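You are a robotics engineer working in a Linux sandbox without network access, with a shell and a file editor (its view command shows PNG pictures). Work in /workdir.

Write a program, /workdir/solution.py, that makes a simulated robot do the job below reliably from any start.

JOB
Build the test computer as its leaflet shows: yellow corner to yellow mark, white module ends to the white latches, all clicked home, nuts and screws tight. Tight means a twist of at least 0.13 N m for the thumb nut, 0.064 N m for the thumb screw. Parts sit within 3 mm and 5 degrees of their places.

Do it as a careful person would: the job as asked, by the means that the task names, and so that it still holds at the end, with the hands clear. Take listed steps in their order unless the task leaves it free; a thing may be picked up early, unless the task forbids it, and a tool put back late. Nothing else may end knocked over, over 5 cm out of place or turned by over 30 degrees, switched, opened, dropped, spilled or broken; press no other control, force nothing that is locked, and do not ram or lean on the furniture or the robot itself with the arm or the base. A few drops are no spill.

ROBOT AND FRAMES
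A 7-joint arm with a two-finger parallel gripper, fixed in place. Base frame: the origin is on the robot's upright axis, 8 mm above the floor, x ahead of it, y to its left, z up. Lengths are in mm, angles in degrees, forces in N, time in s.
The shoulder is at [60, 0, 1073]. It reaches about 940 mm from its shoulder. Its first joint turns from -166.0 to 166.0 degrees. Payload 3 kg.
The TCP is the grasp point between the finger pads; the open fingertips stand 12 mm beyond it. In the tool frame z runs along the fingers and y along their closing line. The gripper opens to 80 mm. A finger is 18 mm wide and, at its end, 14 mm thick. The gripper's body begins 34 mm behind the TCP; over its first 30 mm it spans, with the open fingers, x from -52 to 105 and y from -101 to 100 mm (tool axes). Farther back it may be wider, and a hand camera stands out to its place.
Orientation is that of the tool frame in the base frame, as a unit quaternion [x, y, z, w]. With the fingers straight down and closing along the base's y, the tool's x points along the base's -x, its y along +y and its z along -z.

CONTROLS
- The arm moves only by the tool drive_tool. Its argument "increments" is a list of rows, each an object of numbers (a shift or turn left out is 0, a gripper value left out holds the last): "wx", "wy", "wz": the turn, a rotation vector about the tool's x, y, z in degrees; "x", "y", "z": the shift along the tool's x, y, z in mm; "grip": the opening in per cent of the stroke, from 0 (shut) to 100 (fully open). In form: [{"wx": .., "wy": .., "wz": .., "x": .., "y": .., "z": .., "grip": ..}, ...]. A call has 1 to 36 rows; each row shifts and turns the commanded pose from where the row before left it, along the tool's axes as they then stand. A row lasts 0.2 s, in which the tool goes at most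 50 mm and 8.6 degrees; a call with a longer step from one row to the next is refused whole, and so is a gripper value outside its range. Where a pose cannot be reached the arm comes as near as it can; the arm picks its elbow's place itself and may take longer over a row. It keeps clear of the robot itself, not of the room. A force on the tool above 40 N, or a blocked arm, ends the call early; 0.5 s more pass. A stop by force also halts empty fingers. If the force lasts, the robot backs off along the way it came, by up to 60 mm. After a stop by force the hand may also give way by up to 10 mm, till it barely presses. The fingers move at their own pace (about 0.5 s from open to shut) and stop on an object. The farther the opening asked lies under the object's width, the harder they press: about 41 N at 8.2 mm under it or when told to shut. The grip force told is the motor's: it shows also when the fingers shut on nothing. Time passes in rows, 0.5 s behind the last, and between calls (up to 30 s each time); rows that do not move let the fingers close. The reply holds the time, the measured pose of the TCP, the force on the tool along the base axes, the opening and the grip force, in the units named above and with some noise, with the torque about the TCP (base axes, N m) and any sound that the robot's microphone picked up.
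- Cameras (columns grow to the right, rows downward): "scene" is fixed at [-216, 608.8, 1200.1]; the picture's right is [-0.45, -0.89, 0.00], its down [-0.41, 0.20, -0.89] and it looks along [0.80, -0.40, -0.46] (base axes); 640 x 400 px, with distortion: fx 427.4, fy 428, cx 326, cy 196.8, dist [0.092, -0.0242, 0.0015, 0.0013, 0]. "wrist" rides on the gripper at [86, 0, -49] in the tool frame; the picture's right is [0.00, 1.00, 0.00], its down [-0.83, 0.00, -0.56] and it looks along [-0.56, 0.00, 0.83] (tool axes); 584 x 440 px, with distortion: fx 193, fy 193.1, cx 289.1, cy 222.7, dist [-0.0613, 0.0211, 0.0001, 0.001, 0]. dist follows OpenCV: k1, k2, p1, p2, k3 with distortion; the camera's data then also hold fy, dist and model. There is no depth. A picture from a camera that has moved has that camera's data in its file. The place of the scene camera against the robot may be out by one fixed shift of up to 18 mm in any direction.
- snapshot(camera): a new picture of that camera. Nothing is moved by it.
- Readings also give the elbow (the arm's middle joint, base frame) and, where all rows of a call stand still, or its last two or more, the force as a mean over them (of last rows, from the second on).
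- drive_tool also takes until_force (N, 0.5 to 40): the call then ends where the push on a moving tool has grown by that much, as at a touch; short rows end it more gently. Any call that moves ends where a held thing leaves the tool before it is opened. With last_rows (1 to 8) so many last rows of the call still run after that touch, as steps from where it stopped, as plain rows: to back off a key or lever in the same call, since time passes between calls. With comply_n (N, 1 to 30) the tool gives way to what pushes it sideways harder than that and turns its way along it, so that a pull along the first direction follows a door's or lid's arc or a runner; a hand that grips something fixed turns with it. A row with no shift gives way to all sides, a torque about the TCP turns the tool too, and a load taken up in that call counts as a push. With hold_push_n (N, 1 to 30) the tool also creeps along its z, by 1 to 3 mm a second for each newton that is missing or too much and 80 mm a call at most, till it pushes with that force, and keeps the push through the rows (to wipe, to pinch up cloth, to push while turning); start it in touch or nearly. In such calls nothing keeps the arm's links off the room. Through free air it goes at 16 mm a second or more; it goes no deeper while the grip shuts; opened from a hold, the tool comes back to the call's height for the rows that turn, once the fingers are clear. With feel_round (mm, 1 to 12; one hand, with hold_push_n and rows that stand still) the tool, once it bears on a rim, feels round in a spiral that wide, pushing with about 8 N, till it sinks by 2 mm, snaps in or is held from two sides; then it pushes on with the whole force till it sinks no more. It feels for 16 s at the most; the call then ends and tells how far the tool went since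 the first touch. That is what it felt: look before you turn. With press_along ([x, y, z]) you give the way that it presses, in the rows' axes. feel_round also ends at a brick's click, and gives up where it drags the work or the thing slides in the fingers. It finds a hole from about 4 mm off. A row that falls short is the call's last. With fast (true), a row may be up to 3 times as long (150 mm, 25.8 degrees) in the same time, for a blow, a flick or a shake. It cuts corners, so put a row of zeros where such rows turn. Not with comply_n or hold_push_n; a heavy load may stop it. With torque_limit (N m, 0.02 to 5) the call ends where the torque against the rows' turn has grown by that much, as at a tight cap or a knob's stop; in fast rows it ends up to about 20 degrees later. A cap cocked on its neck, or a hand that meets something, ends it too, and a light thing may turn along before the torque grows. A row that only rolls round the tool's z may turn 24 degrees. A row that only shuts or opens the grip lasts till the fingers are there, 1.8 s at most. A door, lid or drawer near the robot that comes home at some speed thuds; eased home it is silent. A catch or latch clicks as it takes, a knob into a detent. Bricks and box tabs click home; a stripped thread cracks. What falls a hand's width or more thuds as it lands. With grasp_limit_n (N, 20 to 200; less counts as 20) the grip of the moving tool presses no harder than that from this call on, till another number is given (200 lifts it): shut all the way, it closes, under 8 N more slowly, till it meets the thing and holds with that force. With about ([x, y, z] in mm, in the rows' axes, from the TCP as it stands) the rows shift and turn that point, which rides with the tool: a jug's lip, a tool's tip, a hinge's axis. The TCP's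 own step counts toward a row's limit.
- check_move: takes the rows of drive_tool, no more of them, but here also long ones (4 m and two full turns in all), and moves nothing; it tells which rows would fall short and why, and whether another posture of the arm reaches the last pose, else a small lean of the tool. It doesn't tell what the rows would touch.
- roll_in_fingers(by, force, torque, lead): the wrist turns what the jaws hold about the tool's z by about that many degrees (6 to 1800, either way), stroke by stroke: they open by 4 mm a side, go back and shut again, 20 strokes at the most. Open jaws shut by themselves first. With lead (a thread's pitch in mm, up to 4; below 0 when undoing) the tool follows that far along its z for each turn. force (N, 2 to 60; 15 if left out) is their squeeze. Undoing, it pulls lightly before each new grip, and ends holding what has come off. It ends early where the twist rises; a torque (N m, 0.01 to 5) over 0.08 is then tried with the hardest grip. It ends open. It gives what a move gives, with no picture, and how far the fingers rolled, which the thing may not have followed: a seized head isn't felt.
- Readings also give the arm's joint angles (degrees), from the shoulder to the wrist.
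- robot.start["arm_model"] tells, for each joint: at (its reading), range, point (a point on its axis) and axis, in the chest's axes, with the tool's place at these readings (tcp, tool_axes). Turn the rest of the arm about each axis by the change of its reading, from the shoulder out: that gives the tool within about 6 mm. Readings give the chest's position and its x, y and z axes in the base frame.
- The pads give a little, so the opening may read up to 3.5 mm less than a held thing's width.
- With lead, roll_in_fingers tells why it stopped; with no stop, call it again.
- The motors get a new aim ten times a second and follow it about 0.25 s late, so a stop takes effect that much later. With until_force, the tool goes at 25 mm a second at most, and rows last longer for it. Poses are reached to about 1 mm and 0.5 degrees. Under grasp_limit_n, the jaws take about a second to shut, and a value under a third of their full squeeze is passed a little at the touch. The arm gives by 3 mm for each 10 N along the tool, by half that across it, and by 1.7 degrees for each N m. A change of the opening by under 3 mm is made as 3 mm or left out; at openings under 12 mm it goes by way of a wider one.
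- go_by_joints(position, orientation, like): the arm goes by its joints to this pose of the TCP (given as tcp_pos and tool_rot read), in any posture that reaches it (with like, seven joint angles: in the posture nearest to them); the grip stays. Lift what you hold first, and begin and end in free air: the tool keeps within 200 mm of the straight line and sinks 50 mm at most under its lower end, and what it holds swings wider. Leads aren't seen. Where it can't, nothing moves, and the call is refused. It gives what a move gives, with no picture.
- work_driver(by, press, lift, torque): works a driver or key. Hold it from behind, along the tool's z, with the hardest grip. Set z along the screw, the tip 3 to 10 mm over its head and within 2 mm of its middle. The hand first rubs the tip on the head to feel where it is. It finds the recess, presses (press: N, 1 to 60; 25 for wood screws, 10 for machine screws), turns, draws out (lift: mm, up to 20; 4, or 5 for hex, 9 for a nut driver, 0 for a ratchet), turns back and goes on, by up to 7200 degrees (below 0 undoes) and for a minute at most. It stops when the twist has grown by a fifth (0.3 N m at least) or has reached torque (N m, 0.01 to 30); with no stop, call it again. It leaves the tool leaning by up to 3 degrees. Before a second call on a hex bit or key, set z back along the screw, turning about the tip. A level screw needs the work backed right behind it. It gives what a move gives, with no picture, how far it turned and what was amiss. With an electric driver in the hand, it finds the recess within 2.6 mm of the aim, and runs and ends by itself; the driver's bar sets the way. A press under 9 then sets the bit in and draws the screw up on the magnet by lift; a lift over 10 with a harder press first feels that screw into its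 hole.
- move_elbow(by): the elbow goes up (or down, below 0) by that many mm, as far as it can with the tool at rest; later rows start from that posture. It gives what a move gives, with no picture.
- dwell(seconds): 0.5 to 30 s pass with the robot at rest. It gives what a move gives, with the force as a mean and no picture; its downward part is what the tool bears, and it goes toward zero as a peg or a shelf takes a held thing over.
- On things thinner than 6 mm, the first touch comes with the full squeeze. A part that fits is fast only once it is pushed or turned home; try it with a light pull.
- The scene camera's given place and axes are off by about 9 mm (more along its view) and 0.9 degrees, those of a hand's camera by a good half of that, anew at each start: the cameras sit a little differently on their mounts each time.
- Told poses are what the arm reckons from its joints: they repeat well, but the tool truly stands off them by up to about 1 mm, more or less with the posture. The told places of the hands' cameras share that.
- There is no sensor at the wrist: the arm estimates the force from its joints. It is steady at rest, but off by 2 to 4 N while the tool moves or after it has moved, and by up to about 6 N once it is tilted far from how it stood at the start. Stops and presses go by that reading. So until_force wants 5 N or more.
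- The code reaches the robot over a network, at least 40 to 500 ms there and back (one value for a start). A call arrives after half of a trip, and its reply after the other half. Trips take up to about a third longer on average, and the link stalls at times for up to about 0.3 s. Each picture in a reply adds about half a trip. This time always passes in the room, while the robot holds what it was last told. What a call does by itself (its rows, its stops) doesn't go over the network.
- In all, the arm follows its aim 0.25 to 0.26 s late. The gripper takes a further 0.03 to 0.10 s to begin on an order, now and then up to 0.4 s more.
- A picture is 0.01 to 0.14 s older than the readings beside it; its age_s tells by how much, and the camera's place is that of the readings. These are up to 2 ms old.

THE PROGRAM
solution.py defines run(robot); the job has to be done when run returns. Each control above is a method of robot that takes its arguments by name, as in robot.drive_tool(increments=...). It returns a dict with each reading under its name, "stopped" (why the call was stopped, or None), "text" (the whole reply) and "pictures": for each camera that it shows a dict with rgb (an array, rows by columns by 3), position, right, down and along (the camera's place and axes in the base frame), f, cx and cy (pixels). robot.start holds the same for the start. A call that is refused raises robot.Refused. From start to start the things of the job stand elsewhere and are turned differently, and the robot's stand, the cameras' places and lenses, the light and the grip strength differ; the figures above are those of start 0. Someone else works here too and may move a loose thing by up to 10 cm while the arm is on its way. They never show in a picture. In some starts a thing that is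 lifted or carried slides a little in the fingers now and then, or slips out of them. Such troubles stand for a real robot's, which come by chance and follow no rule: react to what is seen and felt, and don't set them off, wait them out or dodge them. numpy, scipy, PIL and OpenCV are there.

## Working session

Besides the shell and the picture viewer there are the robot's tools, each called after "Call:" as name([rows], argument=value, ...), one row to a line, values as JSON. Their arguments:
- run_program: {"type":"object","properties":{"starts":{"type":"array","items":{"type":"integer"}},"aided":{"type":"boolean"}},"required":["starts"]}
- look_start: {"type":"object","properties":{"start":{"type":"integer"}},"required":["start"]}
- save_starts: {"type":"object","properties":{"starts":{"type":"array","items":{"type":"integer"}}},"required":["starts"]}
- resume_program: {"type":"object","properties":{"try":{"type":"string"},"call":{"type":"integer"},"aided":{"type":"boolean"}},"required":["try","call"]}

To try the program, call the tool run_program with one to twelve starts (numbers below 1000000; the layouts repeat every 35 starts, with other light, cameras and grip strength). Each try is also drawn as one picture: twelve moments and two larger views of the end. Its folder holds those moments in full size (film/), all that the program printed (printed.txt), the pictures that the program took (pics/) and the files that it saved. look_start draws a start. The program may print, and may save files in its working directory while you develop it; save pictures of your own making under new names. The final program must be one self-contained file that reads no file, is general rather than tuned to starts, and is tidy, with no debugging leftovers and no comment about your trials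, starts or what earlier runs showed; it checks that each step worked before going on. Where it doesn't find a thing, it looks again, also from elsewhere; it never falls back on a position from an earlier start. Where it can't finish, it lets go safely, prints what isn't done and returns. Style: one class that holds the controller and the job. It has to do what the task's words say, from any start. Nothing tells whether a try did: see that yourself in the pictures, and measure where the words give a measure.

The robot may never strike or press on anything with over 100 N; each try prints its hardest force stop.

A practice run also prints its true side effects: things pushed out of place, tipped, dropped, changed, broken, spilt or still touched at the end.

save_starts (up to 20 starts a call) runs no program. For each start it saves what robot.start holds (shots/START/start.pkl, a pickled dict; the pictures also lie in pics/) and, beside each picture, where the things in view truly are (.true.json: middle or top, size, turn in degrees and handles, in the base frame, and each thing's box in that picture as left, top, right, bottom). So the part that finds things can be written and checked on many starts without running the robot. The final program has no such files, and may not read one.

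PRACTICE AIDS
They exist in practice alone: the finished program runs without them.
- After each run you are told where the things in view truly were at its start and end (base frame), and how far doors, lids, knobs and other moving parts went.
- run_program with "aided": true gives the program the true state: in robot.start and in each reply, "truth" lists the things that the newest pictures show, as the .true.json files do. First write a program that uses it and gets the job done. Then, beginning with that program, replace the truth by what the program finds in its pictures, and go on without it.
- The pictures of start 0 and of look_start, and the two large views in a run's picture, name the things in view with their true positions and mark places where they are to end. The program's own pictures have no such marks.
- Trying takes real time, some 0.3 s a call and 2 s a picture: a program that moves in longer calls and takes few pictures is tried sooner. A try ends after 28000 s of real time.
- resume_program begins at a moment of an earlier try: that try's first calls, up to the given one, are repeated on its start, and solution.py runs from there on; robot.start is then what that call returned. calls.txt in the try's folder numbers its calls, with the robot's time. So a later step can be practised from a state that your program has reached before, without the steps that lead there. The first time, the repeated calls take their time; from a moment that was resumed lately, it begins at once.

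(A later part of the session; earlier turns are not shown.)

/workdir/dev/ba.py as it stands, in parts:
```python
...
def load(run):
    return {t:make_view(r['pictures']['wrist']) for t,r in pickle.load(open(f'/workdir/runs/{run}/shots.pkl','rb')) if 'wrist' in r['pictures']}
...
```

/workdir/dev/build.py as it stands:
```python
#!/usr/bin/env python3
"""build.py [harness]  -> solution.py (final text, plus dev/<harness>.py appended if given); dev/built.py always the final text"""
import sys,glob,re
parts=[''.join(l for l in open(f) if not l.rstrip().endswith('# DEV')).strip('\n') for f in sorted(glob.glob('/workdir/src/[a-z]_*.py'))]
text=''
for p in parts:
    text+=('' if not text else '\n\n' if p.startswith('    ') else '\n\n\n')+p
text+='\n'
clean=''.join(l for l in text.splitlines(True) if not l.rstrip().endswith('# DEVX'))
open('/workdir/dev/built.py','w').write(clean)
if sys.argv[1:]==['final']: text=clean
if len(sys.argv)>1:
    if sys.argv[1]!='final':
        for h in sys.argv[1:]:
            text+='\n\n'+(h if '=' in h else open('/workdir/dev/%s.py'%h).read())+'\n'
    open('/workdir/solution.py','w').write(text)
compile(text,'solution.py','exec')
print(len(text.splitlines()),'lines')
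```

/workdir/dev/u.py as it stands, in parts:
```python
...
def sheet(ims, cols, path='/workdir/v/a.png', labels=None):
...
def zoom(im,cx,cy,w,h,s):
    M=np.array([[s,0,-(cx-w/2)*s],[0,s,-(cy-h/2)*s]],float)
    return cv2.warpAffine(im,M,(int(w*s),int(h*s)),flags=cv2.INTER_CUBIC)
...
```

```bash
cd /workdir && sed -n 108,200p src/b_vision.py; cat dev/d.py dev/t3.py dev/t10.py dev/ed.py dev/lg.sh dev/sh.py; ls dev runs | head -150
```

```text
        rows[:, 0].astype(int), rows[:, 1:4], rows[:, 4:7], rows[:, 7])
    shape.middle = (shape.low.min(0) + shape.high.max(0)) / 2
    shape.size = shape.high.max(0) - shape.low.min(0)
    return shape


def cast(shape, eye, ways, grow=0.0):
    """Rays from one point in the shape's frame: distance, solid and face axis of their first hits."""
    middle, half = (shape.low + shape.high) / 2 - eye, (shape.high - shape.low) / 2 + grow
    solid, ray = np.nonzero((middle @ ways.T) ** 2 > (norm(middle) ** 2 - norm(half) ** 2)[:, None])
    way, middle, half = ways.T[:, ray] + 1e-9, middle.T[:, solid], half.T[:, solid]
    centre, span = middle / way, half / np.abs(way)
    curved = np.flatnonzero(shape.round[solid])
    if len(curved):
        (dx, dy), (x, y) = way[:2, curved], middle[:2, curved]
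        flat = dx * dx + dy * dy
        inside = half[0, curved] ** 2 * flat - (x * dy - y * dx) ** 2
        centre[:2, curved] = (x * dx + y * dy) / flat
        span[:2, curved] = np.copysign(np.sqrt(np.abs(inside)), inside) / flat
    enter, leave = centre - span, centre + span
    distance = np.maximum(np.maximum(enter[0], enter[1]), enter[2])
    hits = np.flatnonzero((distance < np.minimum(np.minimum(leave[0], leave[1]), leave[2])) & (distance > 0))
    hits = hits[np.argsort(-distance[hits], kind="stable")]
    first, which, face = np.full(len(ways), 1e6), np.full(len(ways), -1), np.full(len(ways), -1)
    first[ray[hits]], which[ray[hits]], face[ray[hits]] = distance[hits], solid[hits], enter[:, hits].argmax(0)
    return first, which, face


def screen(shape, frame):
    """A shape at a pose, as something that may hide other things."""
    return Record(shape=shape, back=inverse(frame), ball=(*carry(frame, shape.middle), norm(shape.size) / 2))


def in_sight(view, points, screens, grow=1.0, slack=3.0):
    """Which points lie in the picture with neither the hand nor one of the screens before them."""
    pixels, eye = project(view, points), view.eye[:3, 3]
    lengths = norm(points - eye)
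    inside = (pixels > 4) & (pixels < view.size - 5)
    seen = inside[:, 0] & inside[:, 1] & (free_range(view, pixels) > lengths - 3)
    if screens and seen.any():
        ways = (points - eye) / lengths[:, None]
        balls = np.array([each.ball for each in screens])
        middles = balls[:, :3] - eye
        near = (middles @ ways.T) ** 2 > (norm(middles) ** 2 - (balls[:, 3] + grow) ** 2)[:, None]
        for k in np.flatnonzero(near.any(1)):
            index = np.flatnonzero(seen & near[k])
            shape, back = screens[k].shape, screens[k].back
            ends = carry(back, np.vstack([eye, points[index] - slack * ways[index]])).T - shape.middle[:, None]
            if np.all(np.maximum(ends.min(1), -ends.max(1)) < shape.size / 2 + grow):
                first = cast(shape, carry(back, eye), ways[index] @ back[:3, :3].T, grow)[0]
                seen[index] = first > lengths[index] - slack
    return seen


def cover_of(view, shape, frame):
    """For every second pixel, how far away a shape lies there."""
    ways = rays(view, all_pixels(view, 2)) @ frame[:3, :3]
    eye = carry(inverse(frame), view.eye[:3, 3])
    ranges = [cast(shape, eye, part, 0.5)[0] for part in np.array_split(ways.reshape(-1, 3), 10)]
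    return np.concatenate(ranges).reshape(ways.shape[:2]).astype(np.float32)


# ---------------------------------------------------------------- fitting shapes to pictures

def edge_points(shape, eye):
    low, size = shape.low[shape.owner], (shape.high - shape.low)[shape.owner]
    points = low + size * shape.share
    toward = eye[:2] - points[:, :2]
    swing = np.arccos(np.minimum(size[:, 0] / 2 / np.maximum(norm(toward), 1e-6), 1))
    angle = np.arctan2(toward[:, 1], toward[:, 0]) + shape.flank * swing
    points[:, :2] += (np.abs(shape.flank) * size[:, 0] / 2)[:, None] * np.c_[np.cos(angle), np.sin(angle)]
    return points


def visible_edges(view, shape, frame, screens=()):
    """The edge points of a shape that the view should show, with the paints on their two sides."""
    eye = carry(inverse(frame), view.eye[:3, 3])
    points = edge_points(shape, eye)
    index = np.flatnonzero(cast(shape, eye, unit(points - eye), -0.02)[0] > norm(points - eye) - 0.3)
    index = index[in_sight(view, carry(frame, points[index]), screens)]
    points, tangent = points[index], shape.tangent[index]
    way = unit(points - eye)
    across = unit(np.cross(tangent, way))
    sides = [cast(shape, eye, unit(way + side * across * 0.9 / view.focal[0])) for side in (-1, 1)]
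    paints = np.array([np.where(side[1] < 0, BEYOND, shape.paint[side[1]]) for side in sides])
    crease = paints[0] == paints[1]
    keep = (~crease | (sides[0][2] != sides[1][2])) & (norm(np.cross(tangent, way)) > 0.2)
    pixels = project(view, carry(frame, points))
    along = unit(project(view, carry(frame, points + 0.1 * tangent)) - pixels)
    normal = np.c_[-along[:, 1], along[:, 0]]
    normal *= np.sign(np.sum(normal * (project(view, carry(frame, points + 0.1 * across)) - pixels), 1))[:, None]
    return Record(index=index[keep], points=points[keep], pixels=pixels[keep], normal=normal[keep],
                  paints=paints[:, keep], crease=crease[keep])
import sys,glob,time; sys.path[:0]=['/workdir/dev']
from u import sheet,zoom,pickle
from built import *
np.set_printoptions(suppress=True,precision=2,linewidth=190)
def fmt(F):
    return '%s ypr %s'%(np.round(F[:3,3],1),np.round(Rotation.from_matrix(F[:3,:3]).as_euler('ZYX',degrees=True),1))
def shots(run):
    f=open(f'/workdir/runs/{run}/shots.pkl','rb'); out=[]
    try:
        while 1: out.append(pickle.load(f))
    except EOFError: return out
def cps(run): return sorted(int(x.split('_')[-1][:-4]) for x in glob.glob(f'/workdir/runs/{run}/cp_*.pkl'))
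def builder(run,n=None):
    b=Builder.__new__(Builder); c=cps(run); n=c[-1] if n is None else max([k for k in c if k<=n] or c[:1])
    vars(b).update(pickle.load(open(f'/workdir/runs/{run}/cp_{n}.pkl','rb')))
    if b.gains.max()>5e-4: b.gains=np.float32(b.gains/200)
    b.covers={}; b.views=[]
    for t in b.things: t.shape=SHAPES.get(t.kind,t.shape)
    return b
def view(b,s):
    p=dict(s['pic']); p['rgb']=cv2.imdecode(p['rgb'],1); b.opening=s['opening']; h=b.held; b.held=None
    v=b.prepare(p,s['cam']=='wrist'); b.held=h; v.n=s['n']; v.truth=s['truth']; v.held=s['held']; return v
def rgb(v): return np.clip(v.image[...,:3]*v.gains*255,0,255).astype(np.uint8)
def ortho(v,F,xr,yr,res,img=None):
    xs=np.arange(xr[0],xr[1],res); ys=np.arange(yr[1],yr[0],-res)
    P=carry(F,np.stack(list(np.meshgrid(xs,ys))+[np.zeros((len(ys),len(xs)))],-1)); px=project(v,P).astype(np.float32)
    w=cv2.remap(cv2.erode(np.float32(free_range(v,all_pixels(v,1))>500),np.ones((7,7)),borderValue=0),px,None,1)*unit(v.eye[:3,3]-P)[...,2]
    return cv2.remap(rgb(v) if img is None else img,px,None,cv2.INTER_LINEAR),w
def mosaic(vs,F,xr=(-620,700),yr=(-290,400),res=1.5):
    o=[ortho(v,F,xr,yr,res) for v in vs]; k=np.argmax([w for _,w in o],0)
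    return np.take_along_axis(np.array([i for i,_ in o]),k[None,...,None],0)[0].copy()
def draw(v,shape,F,size=300,pad=14,screens=(),marks=True):
    px=project(v,carry(F,outline(shape))); lo=np.maximum(px.min(0)-pad,-20); hi=np.minimum(px.max(0)+pad,(604,460))
    if (hi<=lo).any(): return np.zeros((10,10,3),np.uint8)
    c=(lo+hi)/2; w=max(hi-lo); lo=c-w/2; scale=size/w
    im=zoom(rgb(v),*c,w,w,scale); e=visible_edges(v,shape,F,screens)
    for p,n,cr in zip(e.pixels,e.normal,e.crease):
        q=(p-lo)*scale; t=np.array([n[1],-n[0]])*1.0
        if marks: cv2.line(im,tuple(np.int32((q-t)*16)),tuple(np.int32((q+t)*16)),(0,255,255) if cr else (255,0,255),1,cv2.LINE_AA,4)
    return im
SURVEYS=['010_start0','009_start1','009_start2']+['010_start%d'%k for k in range(3,14)]+['011_start%d'%k for k in (8,11,15,22,2,9)]
def truths(vs):
    T={}
    for v in vs:
        for t in v.truth or []: T[t['name'],tuple(np.round(np.array(t['centre'])/6))]=t
    out=[]
    for t in T.values():
        if not any(o['name']==t['name'] and norm(np.subtract(o['centre'],t['centre']))<9 for o in out): out.append(t)
    return out
from d import *
from multiprocessing import Pool
TN={'modules in their tray':'memory holder','stick in its stand':'boot stick','processor on its stand':'processor'}
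def job(r):
    b=builder(r,0); vs=[view(b,s) for s in shots(r)[:21]]; T=truths(vs); t0=time.time()
    b.examine=lambda t:0; b.take_stock(vs); out='%s %.0fs'%(r,time.time()-t0); ims=[]
    for t in b.things[3:]:
        k=''.join(w[:3] for w in t.kind.split()[:2])
        if t.frame is None: out+=' %s:NONE'%k; ims.append(np.zeros((9,9,3),np.uint8)); continue
        c=carry(t.frame,t.shape.middle)
        e=min([norm((c-x['centre'])[:2]) for x in T if x['name']==TN.get(t.kind,t.kind)] or [0])
        out+=' %s:%.1f'%(k,t.merit)+('(E%.0f)'%e if e>3.5 else '')
        v=telling_views(vs,t.shape,t.frame,b.screens(t))[0] if t.kind in TRAITS else vs[11]
        ims.append(draw(v,t.shape,t.frame,105,8,b.screens(t)))
    print(out,flush=True); return ims
R=[SURVEYS[int(a)] if a.isdigit() else a for a in sys.argv[1:]] or SURVEYS
res=Pool(2).map(job,R,1); n=max(map(len,res))
sheet([i for r in res for i in r+[r[0]*0]*(n-len(r))],n)
from d import *
sh=make_shape([block((x,x+200),(0,700),(-0.5,0),'any') for x in range(-600,600,200)],8); ims=[]
for r in SURVEYS[:14]+SURVEYS[16:18]:
    b=builder(r,0); S=shots(r); vs=[view(b,s) for s in S[:21] if s['cam']=='wrist']
    vs=[v for v in vs if carry(inverse(b.board),v.eye[:3,3])[1]<-40]
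    F,sc=fit_shape(vs,sh,b.board@shift(0,-195,BENCH),spread((.01,20,.01),(.001,.001,3)),anchor=b.board@shift(0,-195,BENCH),reaches=(10,6,3,2))
    print(r,len(vs),round(sc,2),fmt(inverse(b.board)@F),'shoulder',np.round(carry(inverse(b.board),b.shoulder)))
    ims.append(mosaic(vs,b.board@shift(z=BENCH),(-620,700),(-420,-60),2.2))
sheet(ims,3)
import re
def sub(f,a,b,n=1):
    p='/workdir/'+(f if '/' in f else 'src/'+f); s=open(p).read()
    assert s.count(a)>=1,(f,a[:60]); assert n==0 or s.count(a)==n,(f,a[:60],s.count(a))
    open(p,'w').write(s.replace(a,b))
def redef(f,name,text):
    """replace a def (module level or method) by text ('' removes it)"""
    p='/workdir/'+(f if '/' in f else 'src/'+f); L=open(p).read().split('\n')
    k=[i for i,l in enumerate(L) if re.match(r'(    )?def %s\('%name,l)]; assert len(k)==1,(f,name,k); i=k[0]
    ind=len(L[i])-len(L[i].lstrip()); j=i+1
    while j<len(L) and (not L[j].strip() or len(L[j])-len(L[j].lstrip())>ind): j+=1
    e=j
    while not L[e-1].strip(): e-=1
    L[i:(e if text else j)]=text.strip('\n').split('\n') if text else []
    open(p,'w').write('\n'.join(L).rstrip('\n')+'\n')
#!/bin/bash
# lg.sh [run] [pattern] [width]
d=${1:-.}; [ "$d" = . ] && d=$(ls -t /workdir/runs | head -1)
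grep -h '^#' /workdir/runs/$d/log.txt | grep -E "${2:-.}" | sed 's/  */ /g; s/^# //; s/\[ /[/g; s/ \]/]/g; s/np.float64//g' | cut -c1-${3:-200}
from d import *
r=sys.argv[1]; b=builder(r,0); N=[int(a) for a in sys.argv[3:]]; S=shots(r); f=float(sys.argv[2])
S=[min(S,key=lambda s:abs(s['n']-n)) for n in N]
sheet([cv2.resize(rgb(view(b,s))[:385],None,fx=f,fy=f,interpolation=cv2.INTER_AREA if f<1 else cv2.INTER_CUBIC) for s in S],min(len(S),int(3/f)),labels=[s['n'] for s in S])
dev:
ba.py
board.pkl
build.py
built.py
d.py
ed.py
f1.py
f2.py
f3.py
f4.py
f5.py
h_base.py
h_stock.py
h_survey.py
h_x1.py
h_x2.py
h_x3.py
h_x4.py
lg.sh
m.py
r1.py
r2.py
r3.py
refine.py
s2.pkl
s4.pkl
sh.py
t1.py
t10.py
t11.py
t2.py
t3.py
t4.py
t5.py
t6.py
t7.py
t8.py
u.py
x0.py

runs:
003_start2
004_start2
005_start2
006_start4
007_start4
008_start4
009_start1
009_start2
010_start0
010_start10
010_start11
010_start12
010_start13
010_start3
010_start4
010_start5
010_start6
010_start7
010_start8
010_start9
011_start11
011_start15
011_start2
011_start22
011_start8
011_start9
012_start0
012_start11
012_start2
012_start22
012_start8
012_start9
013_start22
013_start8
014_start8
015_start22
015_start8
016_start8
017_start8
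018_start8
019_start8
020_start8
021_start8
022_start8
023_start8
024_start8
025_start8
026_start8
```

View /workdir/start0/pics/000_scene.png

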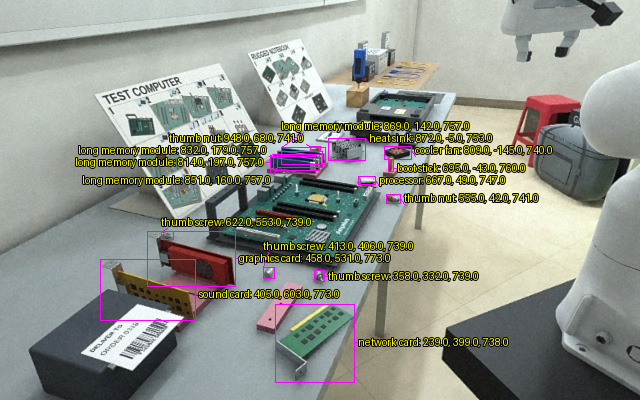

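```bash
cd /workdir && cat dev/t11.py dev/t8.py dev/u.py | cut -c1-220; python3 - <<'E'
import json
for t in json.load(open('/workdir/shots/0/pics/000_scene.true.json')) if False else []: print(t)
E
ls shots/0 shots/0/pics; python3 -c "
import json,glob
f=glob.glob('/workdir/shots/0/pics/*scene*true*')[0]
d=json.load(open(f)); 
print(type(d)); 
for t in (d if isinstance(d,list) else d['things']): 
  if 'card' in t['name'] or 'board' in t['name']: print(t)
"
```

```text
from d import *
import json
ims=[];lab=[]
for k in range(35):
    s=pickle.load(open(f'/workdir/shots/{k}/start.pkl','rb')); v=make_view(s['pictures']['scene'])
    m=cv2.blur(likeness(colours(v,all_pixels(v,1)),'teal'),(13,13))>0.2; B=blobs(m,100)
    c=B[0] if B else (320,200)
    ims.append(zoom(s['pictures']['scene']['rgb'],c[0],c[1]-15,220,160,1.1)); lab.append(k)
sheet(ims,7,labels=lab)
for r in SURVEYS[:14]:
    b=builder(r,0); k=int(r.split('start')[1]); s=pickle.load(open(f'/workdir/shots/{k}/start.pkl','rb')); print(k,np.round(carry(inverse(b.board),s['pictures']['scene']['position'])),round(s['pictures']['scene']['f']),e
from d import *
import re
from multiprocessing import Pool
TN={'stick in its stand':'boot stick','processor on its stand':'processor'}
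def job(r):
    b=builder(r); S=shots(r); T=truths([view(b,s) for s in S[:21]]); out={}; seen=[]; ims=[]
    b0=builder(r,0); b.things=[t for t in b.things if t.kind not in('thumb screw','memory module','module tray','processor','processor stand','boot stick','stick stand')]
    for l in open(f'/workdir/runs/{r}/log.txt'):
        m=re.match(r'# (\d+) t=\d+ close ([a-z ]+) ([\d.]+) \[(.*?)\]',l)
        if not m or not any(a in m[2] for a in sys.argv[1:]): continue
        n=int(m[1]); k=m[2]; p=carry(b.board,np.array(m[4].split(),float))
        if sum(kk==k and norm(p-q)<20 for kk,q in seen)>=1: continue
        seen.append((k,p)); vs=[view(b,s) for s in S if n-9<s['n']<=n]
        keep=b.things; b.things=[t for t in keep if t.kind!=k]; t=b.add(k); f=b.seek(t,vs,p,within=70); b.things=keep
        if f.frame is None: out.setdefault(k,[]).append('-'); continue
        c=carry(f.frame,t.shape.middle); e=min([norm((c-x['centre'])[:2]) for x in T if x['name']==TN.get(k,k)] or [0])
        out.setdefault(k,[]).append('%.2f(%.1f)'%(f.merit,e) if e<20 else 'F%.2f'%f.merit)
        if e<20 or f.merit>0.4: ims+=[draw(v,t.shape,f.frame,110,10) for v in vs[:2]]
    print(r,out,flush=True); return ims
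sheet(sum(Pool(2).map(job,['012_start%d'%k for k in (8,11,22,2,9,0)],1),[]),14)
import pickle, cv2, numpy as np
np.set_printoptions(suppress=True,precision=3,linewidth=170)
def sheet(ims, cols, path='/workdir/v/a.png', labels=None):
    h=max(i.shape[0] for i in ims); w=max(i.shape[1] for i in ims)
    rows=(len(ims)+cols-1)//cols
    out=np.zeros((rows*h,cols*w,3),np.uint8)
    for k,i in enumerate(ims):
        if i.ndim==2: i=np.dstack([i]*3)
        y,x=k//cols*h,k%cols*w
        out[y:y+i.shape[0],x:x+i.shape[1]]=i
        if labels: cv2.putText(out,str(labels[k]),(x+3,y+13),0,0.45,(255,255,0),1,cv2.LINE_AA)
    cv2.imwrite(path,out[:,:,::-1])
def zoom(im,cx,cy,w,h,s):
    M=np.array([[s,0,-(cx-w/2)*s],[0,s,-(cy-h/2)*s]],float)
    return cv2.warpAffine(im,M,(int(w*s),int(h*s)),flags=cv2.INTER_CUBIC)
def grid_ortho(v,F,xr,yr,res,step=10,gain=1.0,lines=True):
    from a_geom import project,carry
    xs=np.arange(xr[0],xr[1],res); ys=np.arange(yr[1],yr[0],-res)
    P=np.stack(list(np.meshgrid(xs,ys))+[np.zeros((len(ys),len(xs)))],-1)
    o=cv2.remap(v.rgb,project(v,carry(F,P)).astype(np.float32),None,cv2.INTER_CUBIC)
    o=(255*(o/255.)**(1/gain)).astype(np.uint8); g=o.copy()
    for x in np.arange(np.ceil(xr[0]/step)*step,xr[1],step):
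        c=int(round((x-xr[0])/res)); cv2.line(g,(c,0),(c,o.shape[0] if lines else 8),(255,255,0),1)
    for y in np.arange(np.ceil(yr[0]/step)*step,yr[1],step):
        c=int(round((yr[1]-y)/res)); cv2.line(g,(0,c),(o.shape[1] if lines else 8,c),(255,255,0),1)
    o=cv2.addWeighted(o,0.72,g,0.28,0)
    for x in np.arange(np.ceil(xr[0]/step)*step,xr[1],step):
        cv2.putText(o,'%d'%x,(int((x-xr[0])/res)-8,o.shape[0]-4),0,0.33,(255,255,0),1,cv2.LINE_AA)
    for y in np.arange(np.ceil(yr[0]/step)*step,yr[1],step):
        cv2.putText(o,'%d'%y,(1,int((yr[1]-y)/res)+3),0,0.33,(255,255,0),1,cv2.LINE_AA)
    return o
shots/0:
pics
start.pkl

shots/0/pics:
000_scene.json
000_scene.png
000_scene.true.json
000_wrist.json
000_wrist.png
000_wrist.true.json
<class 'dict'>
{'name': 'graphics card', 'centre': [458.0, 531.0, 773.0], 'size': [22.0, 168.0, 69.0], 'yaw': -50.0, 'tilt': 0, 'foot_top_z': [738.0, 807.0], 'box': [147, 231, 235, 286]}
{'name': 'network card', 'centre': [239.0, 399.0, 738.0], 'size': [18.0, 147.0, 69.0], 'yaw': -67.0, 'tilt': 90, 'foot_top_z': [724.0, 752.0], 'box': [275, 304, 354, 382]}
{'name': 'sound card', 'centre': [405.0, 603.0, 773.0], 'size': [18.0, 157.0, 69.0], 'yaw': -50.0, 'tilt': 3, 'foot_top_z': [738.0, 808.0], 'box': [100, 259, 195, 320]}
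```

```bash
cd /workdir && cat > dev/t12.py <<'E'
from d import *
import json
ims=[];lab=[]
for k in range(35):
    s=pickle.load(open(f'/workdir/shots/{k}/start.pkl','rb'))
    T=json.load(open(f'/workdir/shots/{k}/pics/000_scene.true.json'))['things']
    bench=min(t['foot_top_z'][0] for t in T if 'screw' in t['name'] or 'nut' in t['name'])
    C=[t for t in T if 'card' in t['name']]
    odd=[t for t in C if t['tilt']>8 and (abs(t['tilt']-90)>3 or t['foot_top_z'][1]-bench>21 or t['foot_top_z'][0]<bench-2)]
    print(k,[(t['name'][:3],t['tilt'],int(t['foot_top_z'][0]-bench),int(t['foot_top_z'][1]-bench)) for t in C])
    for t in odd:
        x0,y0,x1,y1=t['box']; w=max(x1-x0,y1-y0)*1.5
        ims.append(zoom(s['pictures']['scene']['rgb'],(x0+x1)/2,(y0+y1)/2,w,w*.8,200/w)); lab.append('%d %s %d'%(k,t['name'][:3],t['tilt']))
sheet(ims,7,labels=lab)
E
cd dev && python3 t12.py
```

```text
0 [('gra', 0, 6, 75), ('net', 90, -8, 20), ('sou', 3, 6, 76)]
1 [('gra', 89, 0, 32), ('net', 3, 6, 76), ('sou', 3, 6, 76)]
2 [('gra', 90, 0, 22), ('net', 92, 0, 24), ('sou', 97, -9, 28)]
3 [('gra', 104, -9, 39), ('net', 3, 6, 75), ('sou', 3, 6, 75)]
4 [('gra', 0, 6, 75), ('net', 95, -2, 25), ('sou', 3, 6, 75)]
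5 [('gra', 0, 6, 75), ('net', 85, -1, 25), ('sou', 83, -2, 27)]
6 [('gra', 0, 6, 75), ('net', 90, -7, 20), ('sou', 3, 6, 76)]
7 [('gra', 0, 6, 75), ('net', 68, -8, 40), ('sou', 3, 6, 75)]
8 [('gra', 0, 6, 75), ('net', 3, 6, 76), ('sou', 3, 6, 76)]
9 [('gra', 90, 0, 22), ('net', 98, -9, 29), ('sou', 90, -7, 20)]
10 [('gra', 0, 6, 75), ('net', 3, 5, 75), ('sou', 89, -1, 24)]
11 [('gra', 0, 6, 75), ('net', 3, 6, 76), ('sou', 3, 6, 76)]
12 [('gra', 0, 6, 75), ('net', 95, -10, 25), ('sou', 3, 5, 75)]
13 [('gra', 0, 6, 75), ('net', 3, 6, 76), ('sou', 90, -8, 20)]
14 [('gra', 90, 0, 22), ('net', 90, -8, 20), ('sou', 3, 6, 76)]
15 [('gra', 0, 6, 75), ('net', 3, 6, 76), ('sou', 3, 6, 76)]
16 [('gra', 0, 6, 75), ('net', 90, -8, 19), ('sou', 90, -8, 19)]
17 [('gra', 50, -8, 53), ('net', 3, 6, 76), ('sou', 7, 5, 76)]
18 [('gra', 0, 6, 75), ('net', 3, 6, 75), ('sou', 77, -9, 32)]
19 [('gra', 0, 6, 75), ('net', 94, -1, 23), ('sou', 90, 0, 27)]
20 [('gra', 90, 11, 38), ('net', 83, -1, 26), ('sou', 3, 5, 75)]
21 [('gra', 0, 6, 75), ('net', 90, -8, 19), ('sou', 3, 5, 75)]
22 [('gra', 0, 6, 75), ('net', 3, 6, 75), ('sou', 3, 6, 75)]
23 [('gra', 0, 6, 75), ('net', 3, 6, 76), ('sou', 3, 6, 76)]
24 [('gra', 81, -2, 31), ('net', 3, 6, 75), ('sou', 3, 6, 75)]
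25 [('gra', 0, 6, 75), ('net', 3, 6, 76), ('sou', 90, -7, 20)]
26 [('gra', 0, 6, 75), ('net', 3, 6, 76), ('sou', 64, -8, 43)]
27 [('gra', 0, 6, 75), ('net', 90, -8, 19), ('sou', 3, 5, 75)]
28 [('gra', 66, -5, 43), ('net', 3, 6, 76), ('sou', 3, 6, 76)]
29 [('gra', 90, 0, 22), ('net', 90, -8, 19), ('sou', 90, -8, 19)]
30 [('gra', 81, -1, 31), ('net', 90, -8, 19), ('sou', 91, 0, 24)]
31 [('gra', 0, 6, 75), ('net', 3, 6, 76), ('sou', 85, -1, 29)]
32 [('gra', 0, 6, 75), ('net', 73, -8, 35), ('sou', 7, 5, 76)]
33 [('gra', 90, 0, 22), ('net', 3, 5, 75), ('sou', 3, 5, 75)]
34 [('gra', 0, 6, 75), ('net', 3, 5, 75), ('sou', 3, 5, 75)]
```

View /workdir/v/a.png

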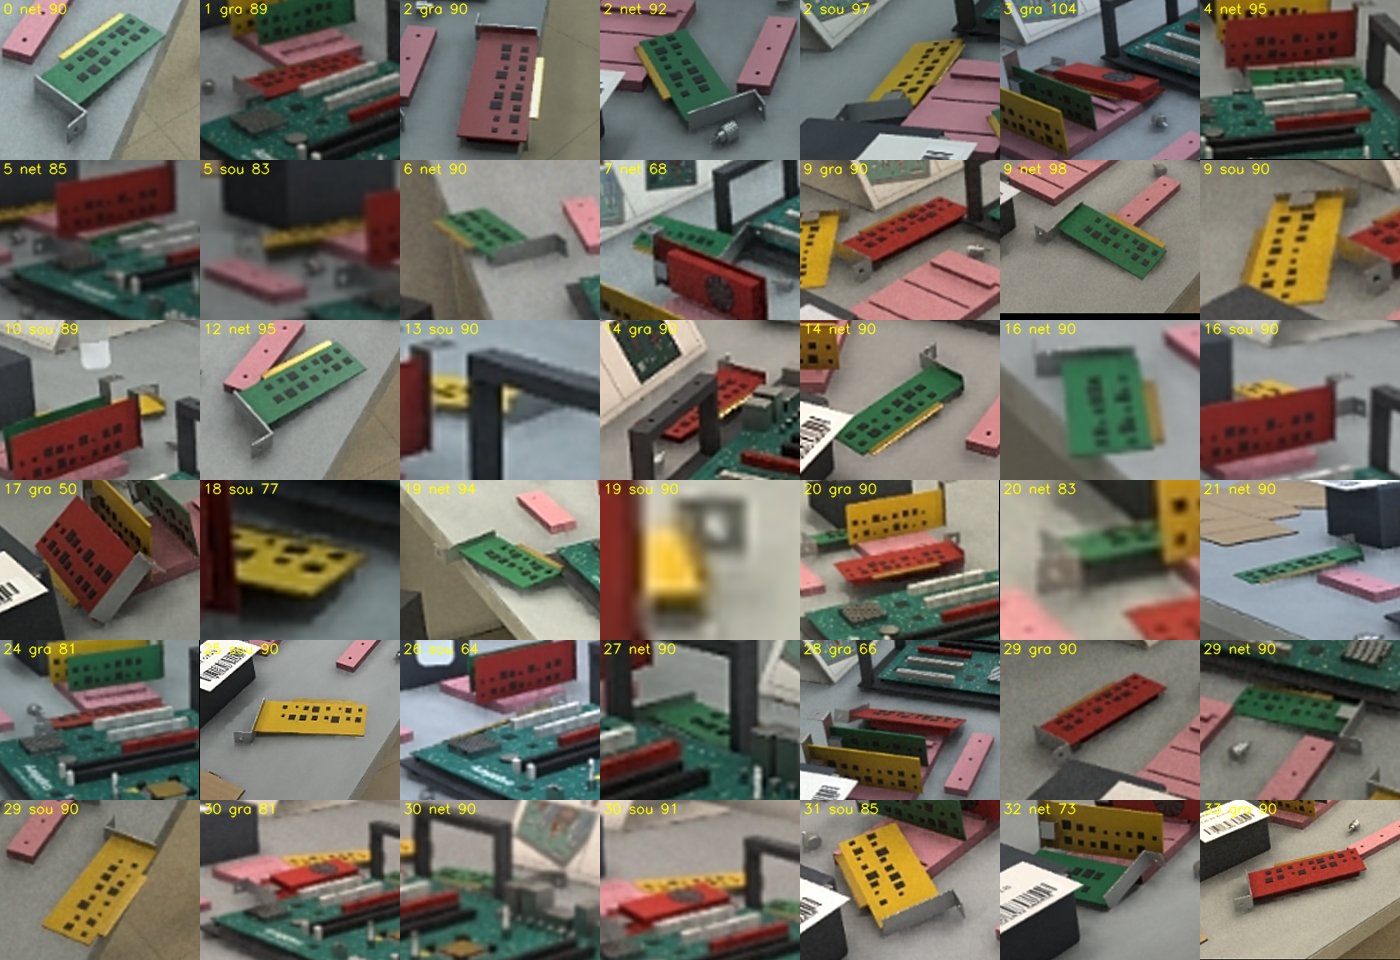

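```bash
cd /workdir && cat dev/h_survey.py && python3 dev/build.py h_base h_survey
```

```text
def run(robot):
    b = begin(robot)
    b.find_board(); checkpoint(b, 'board')
    b.survey(); checkpoint(b, 'survey')
1674 lines
```

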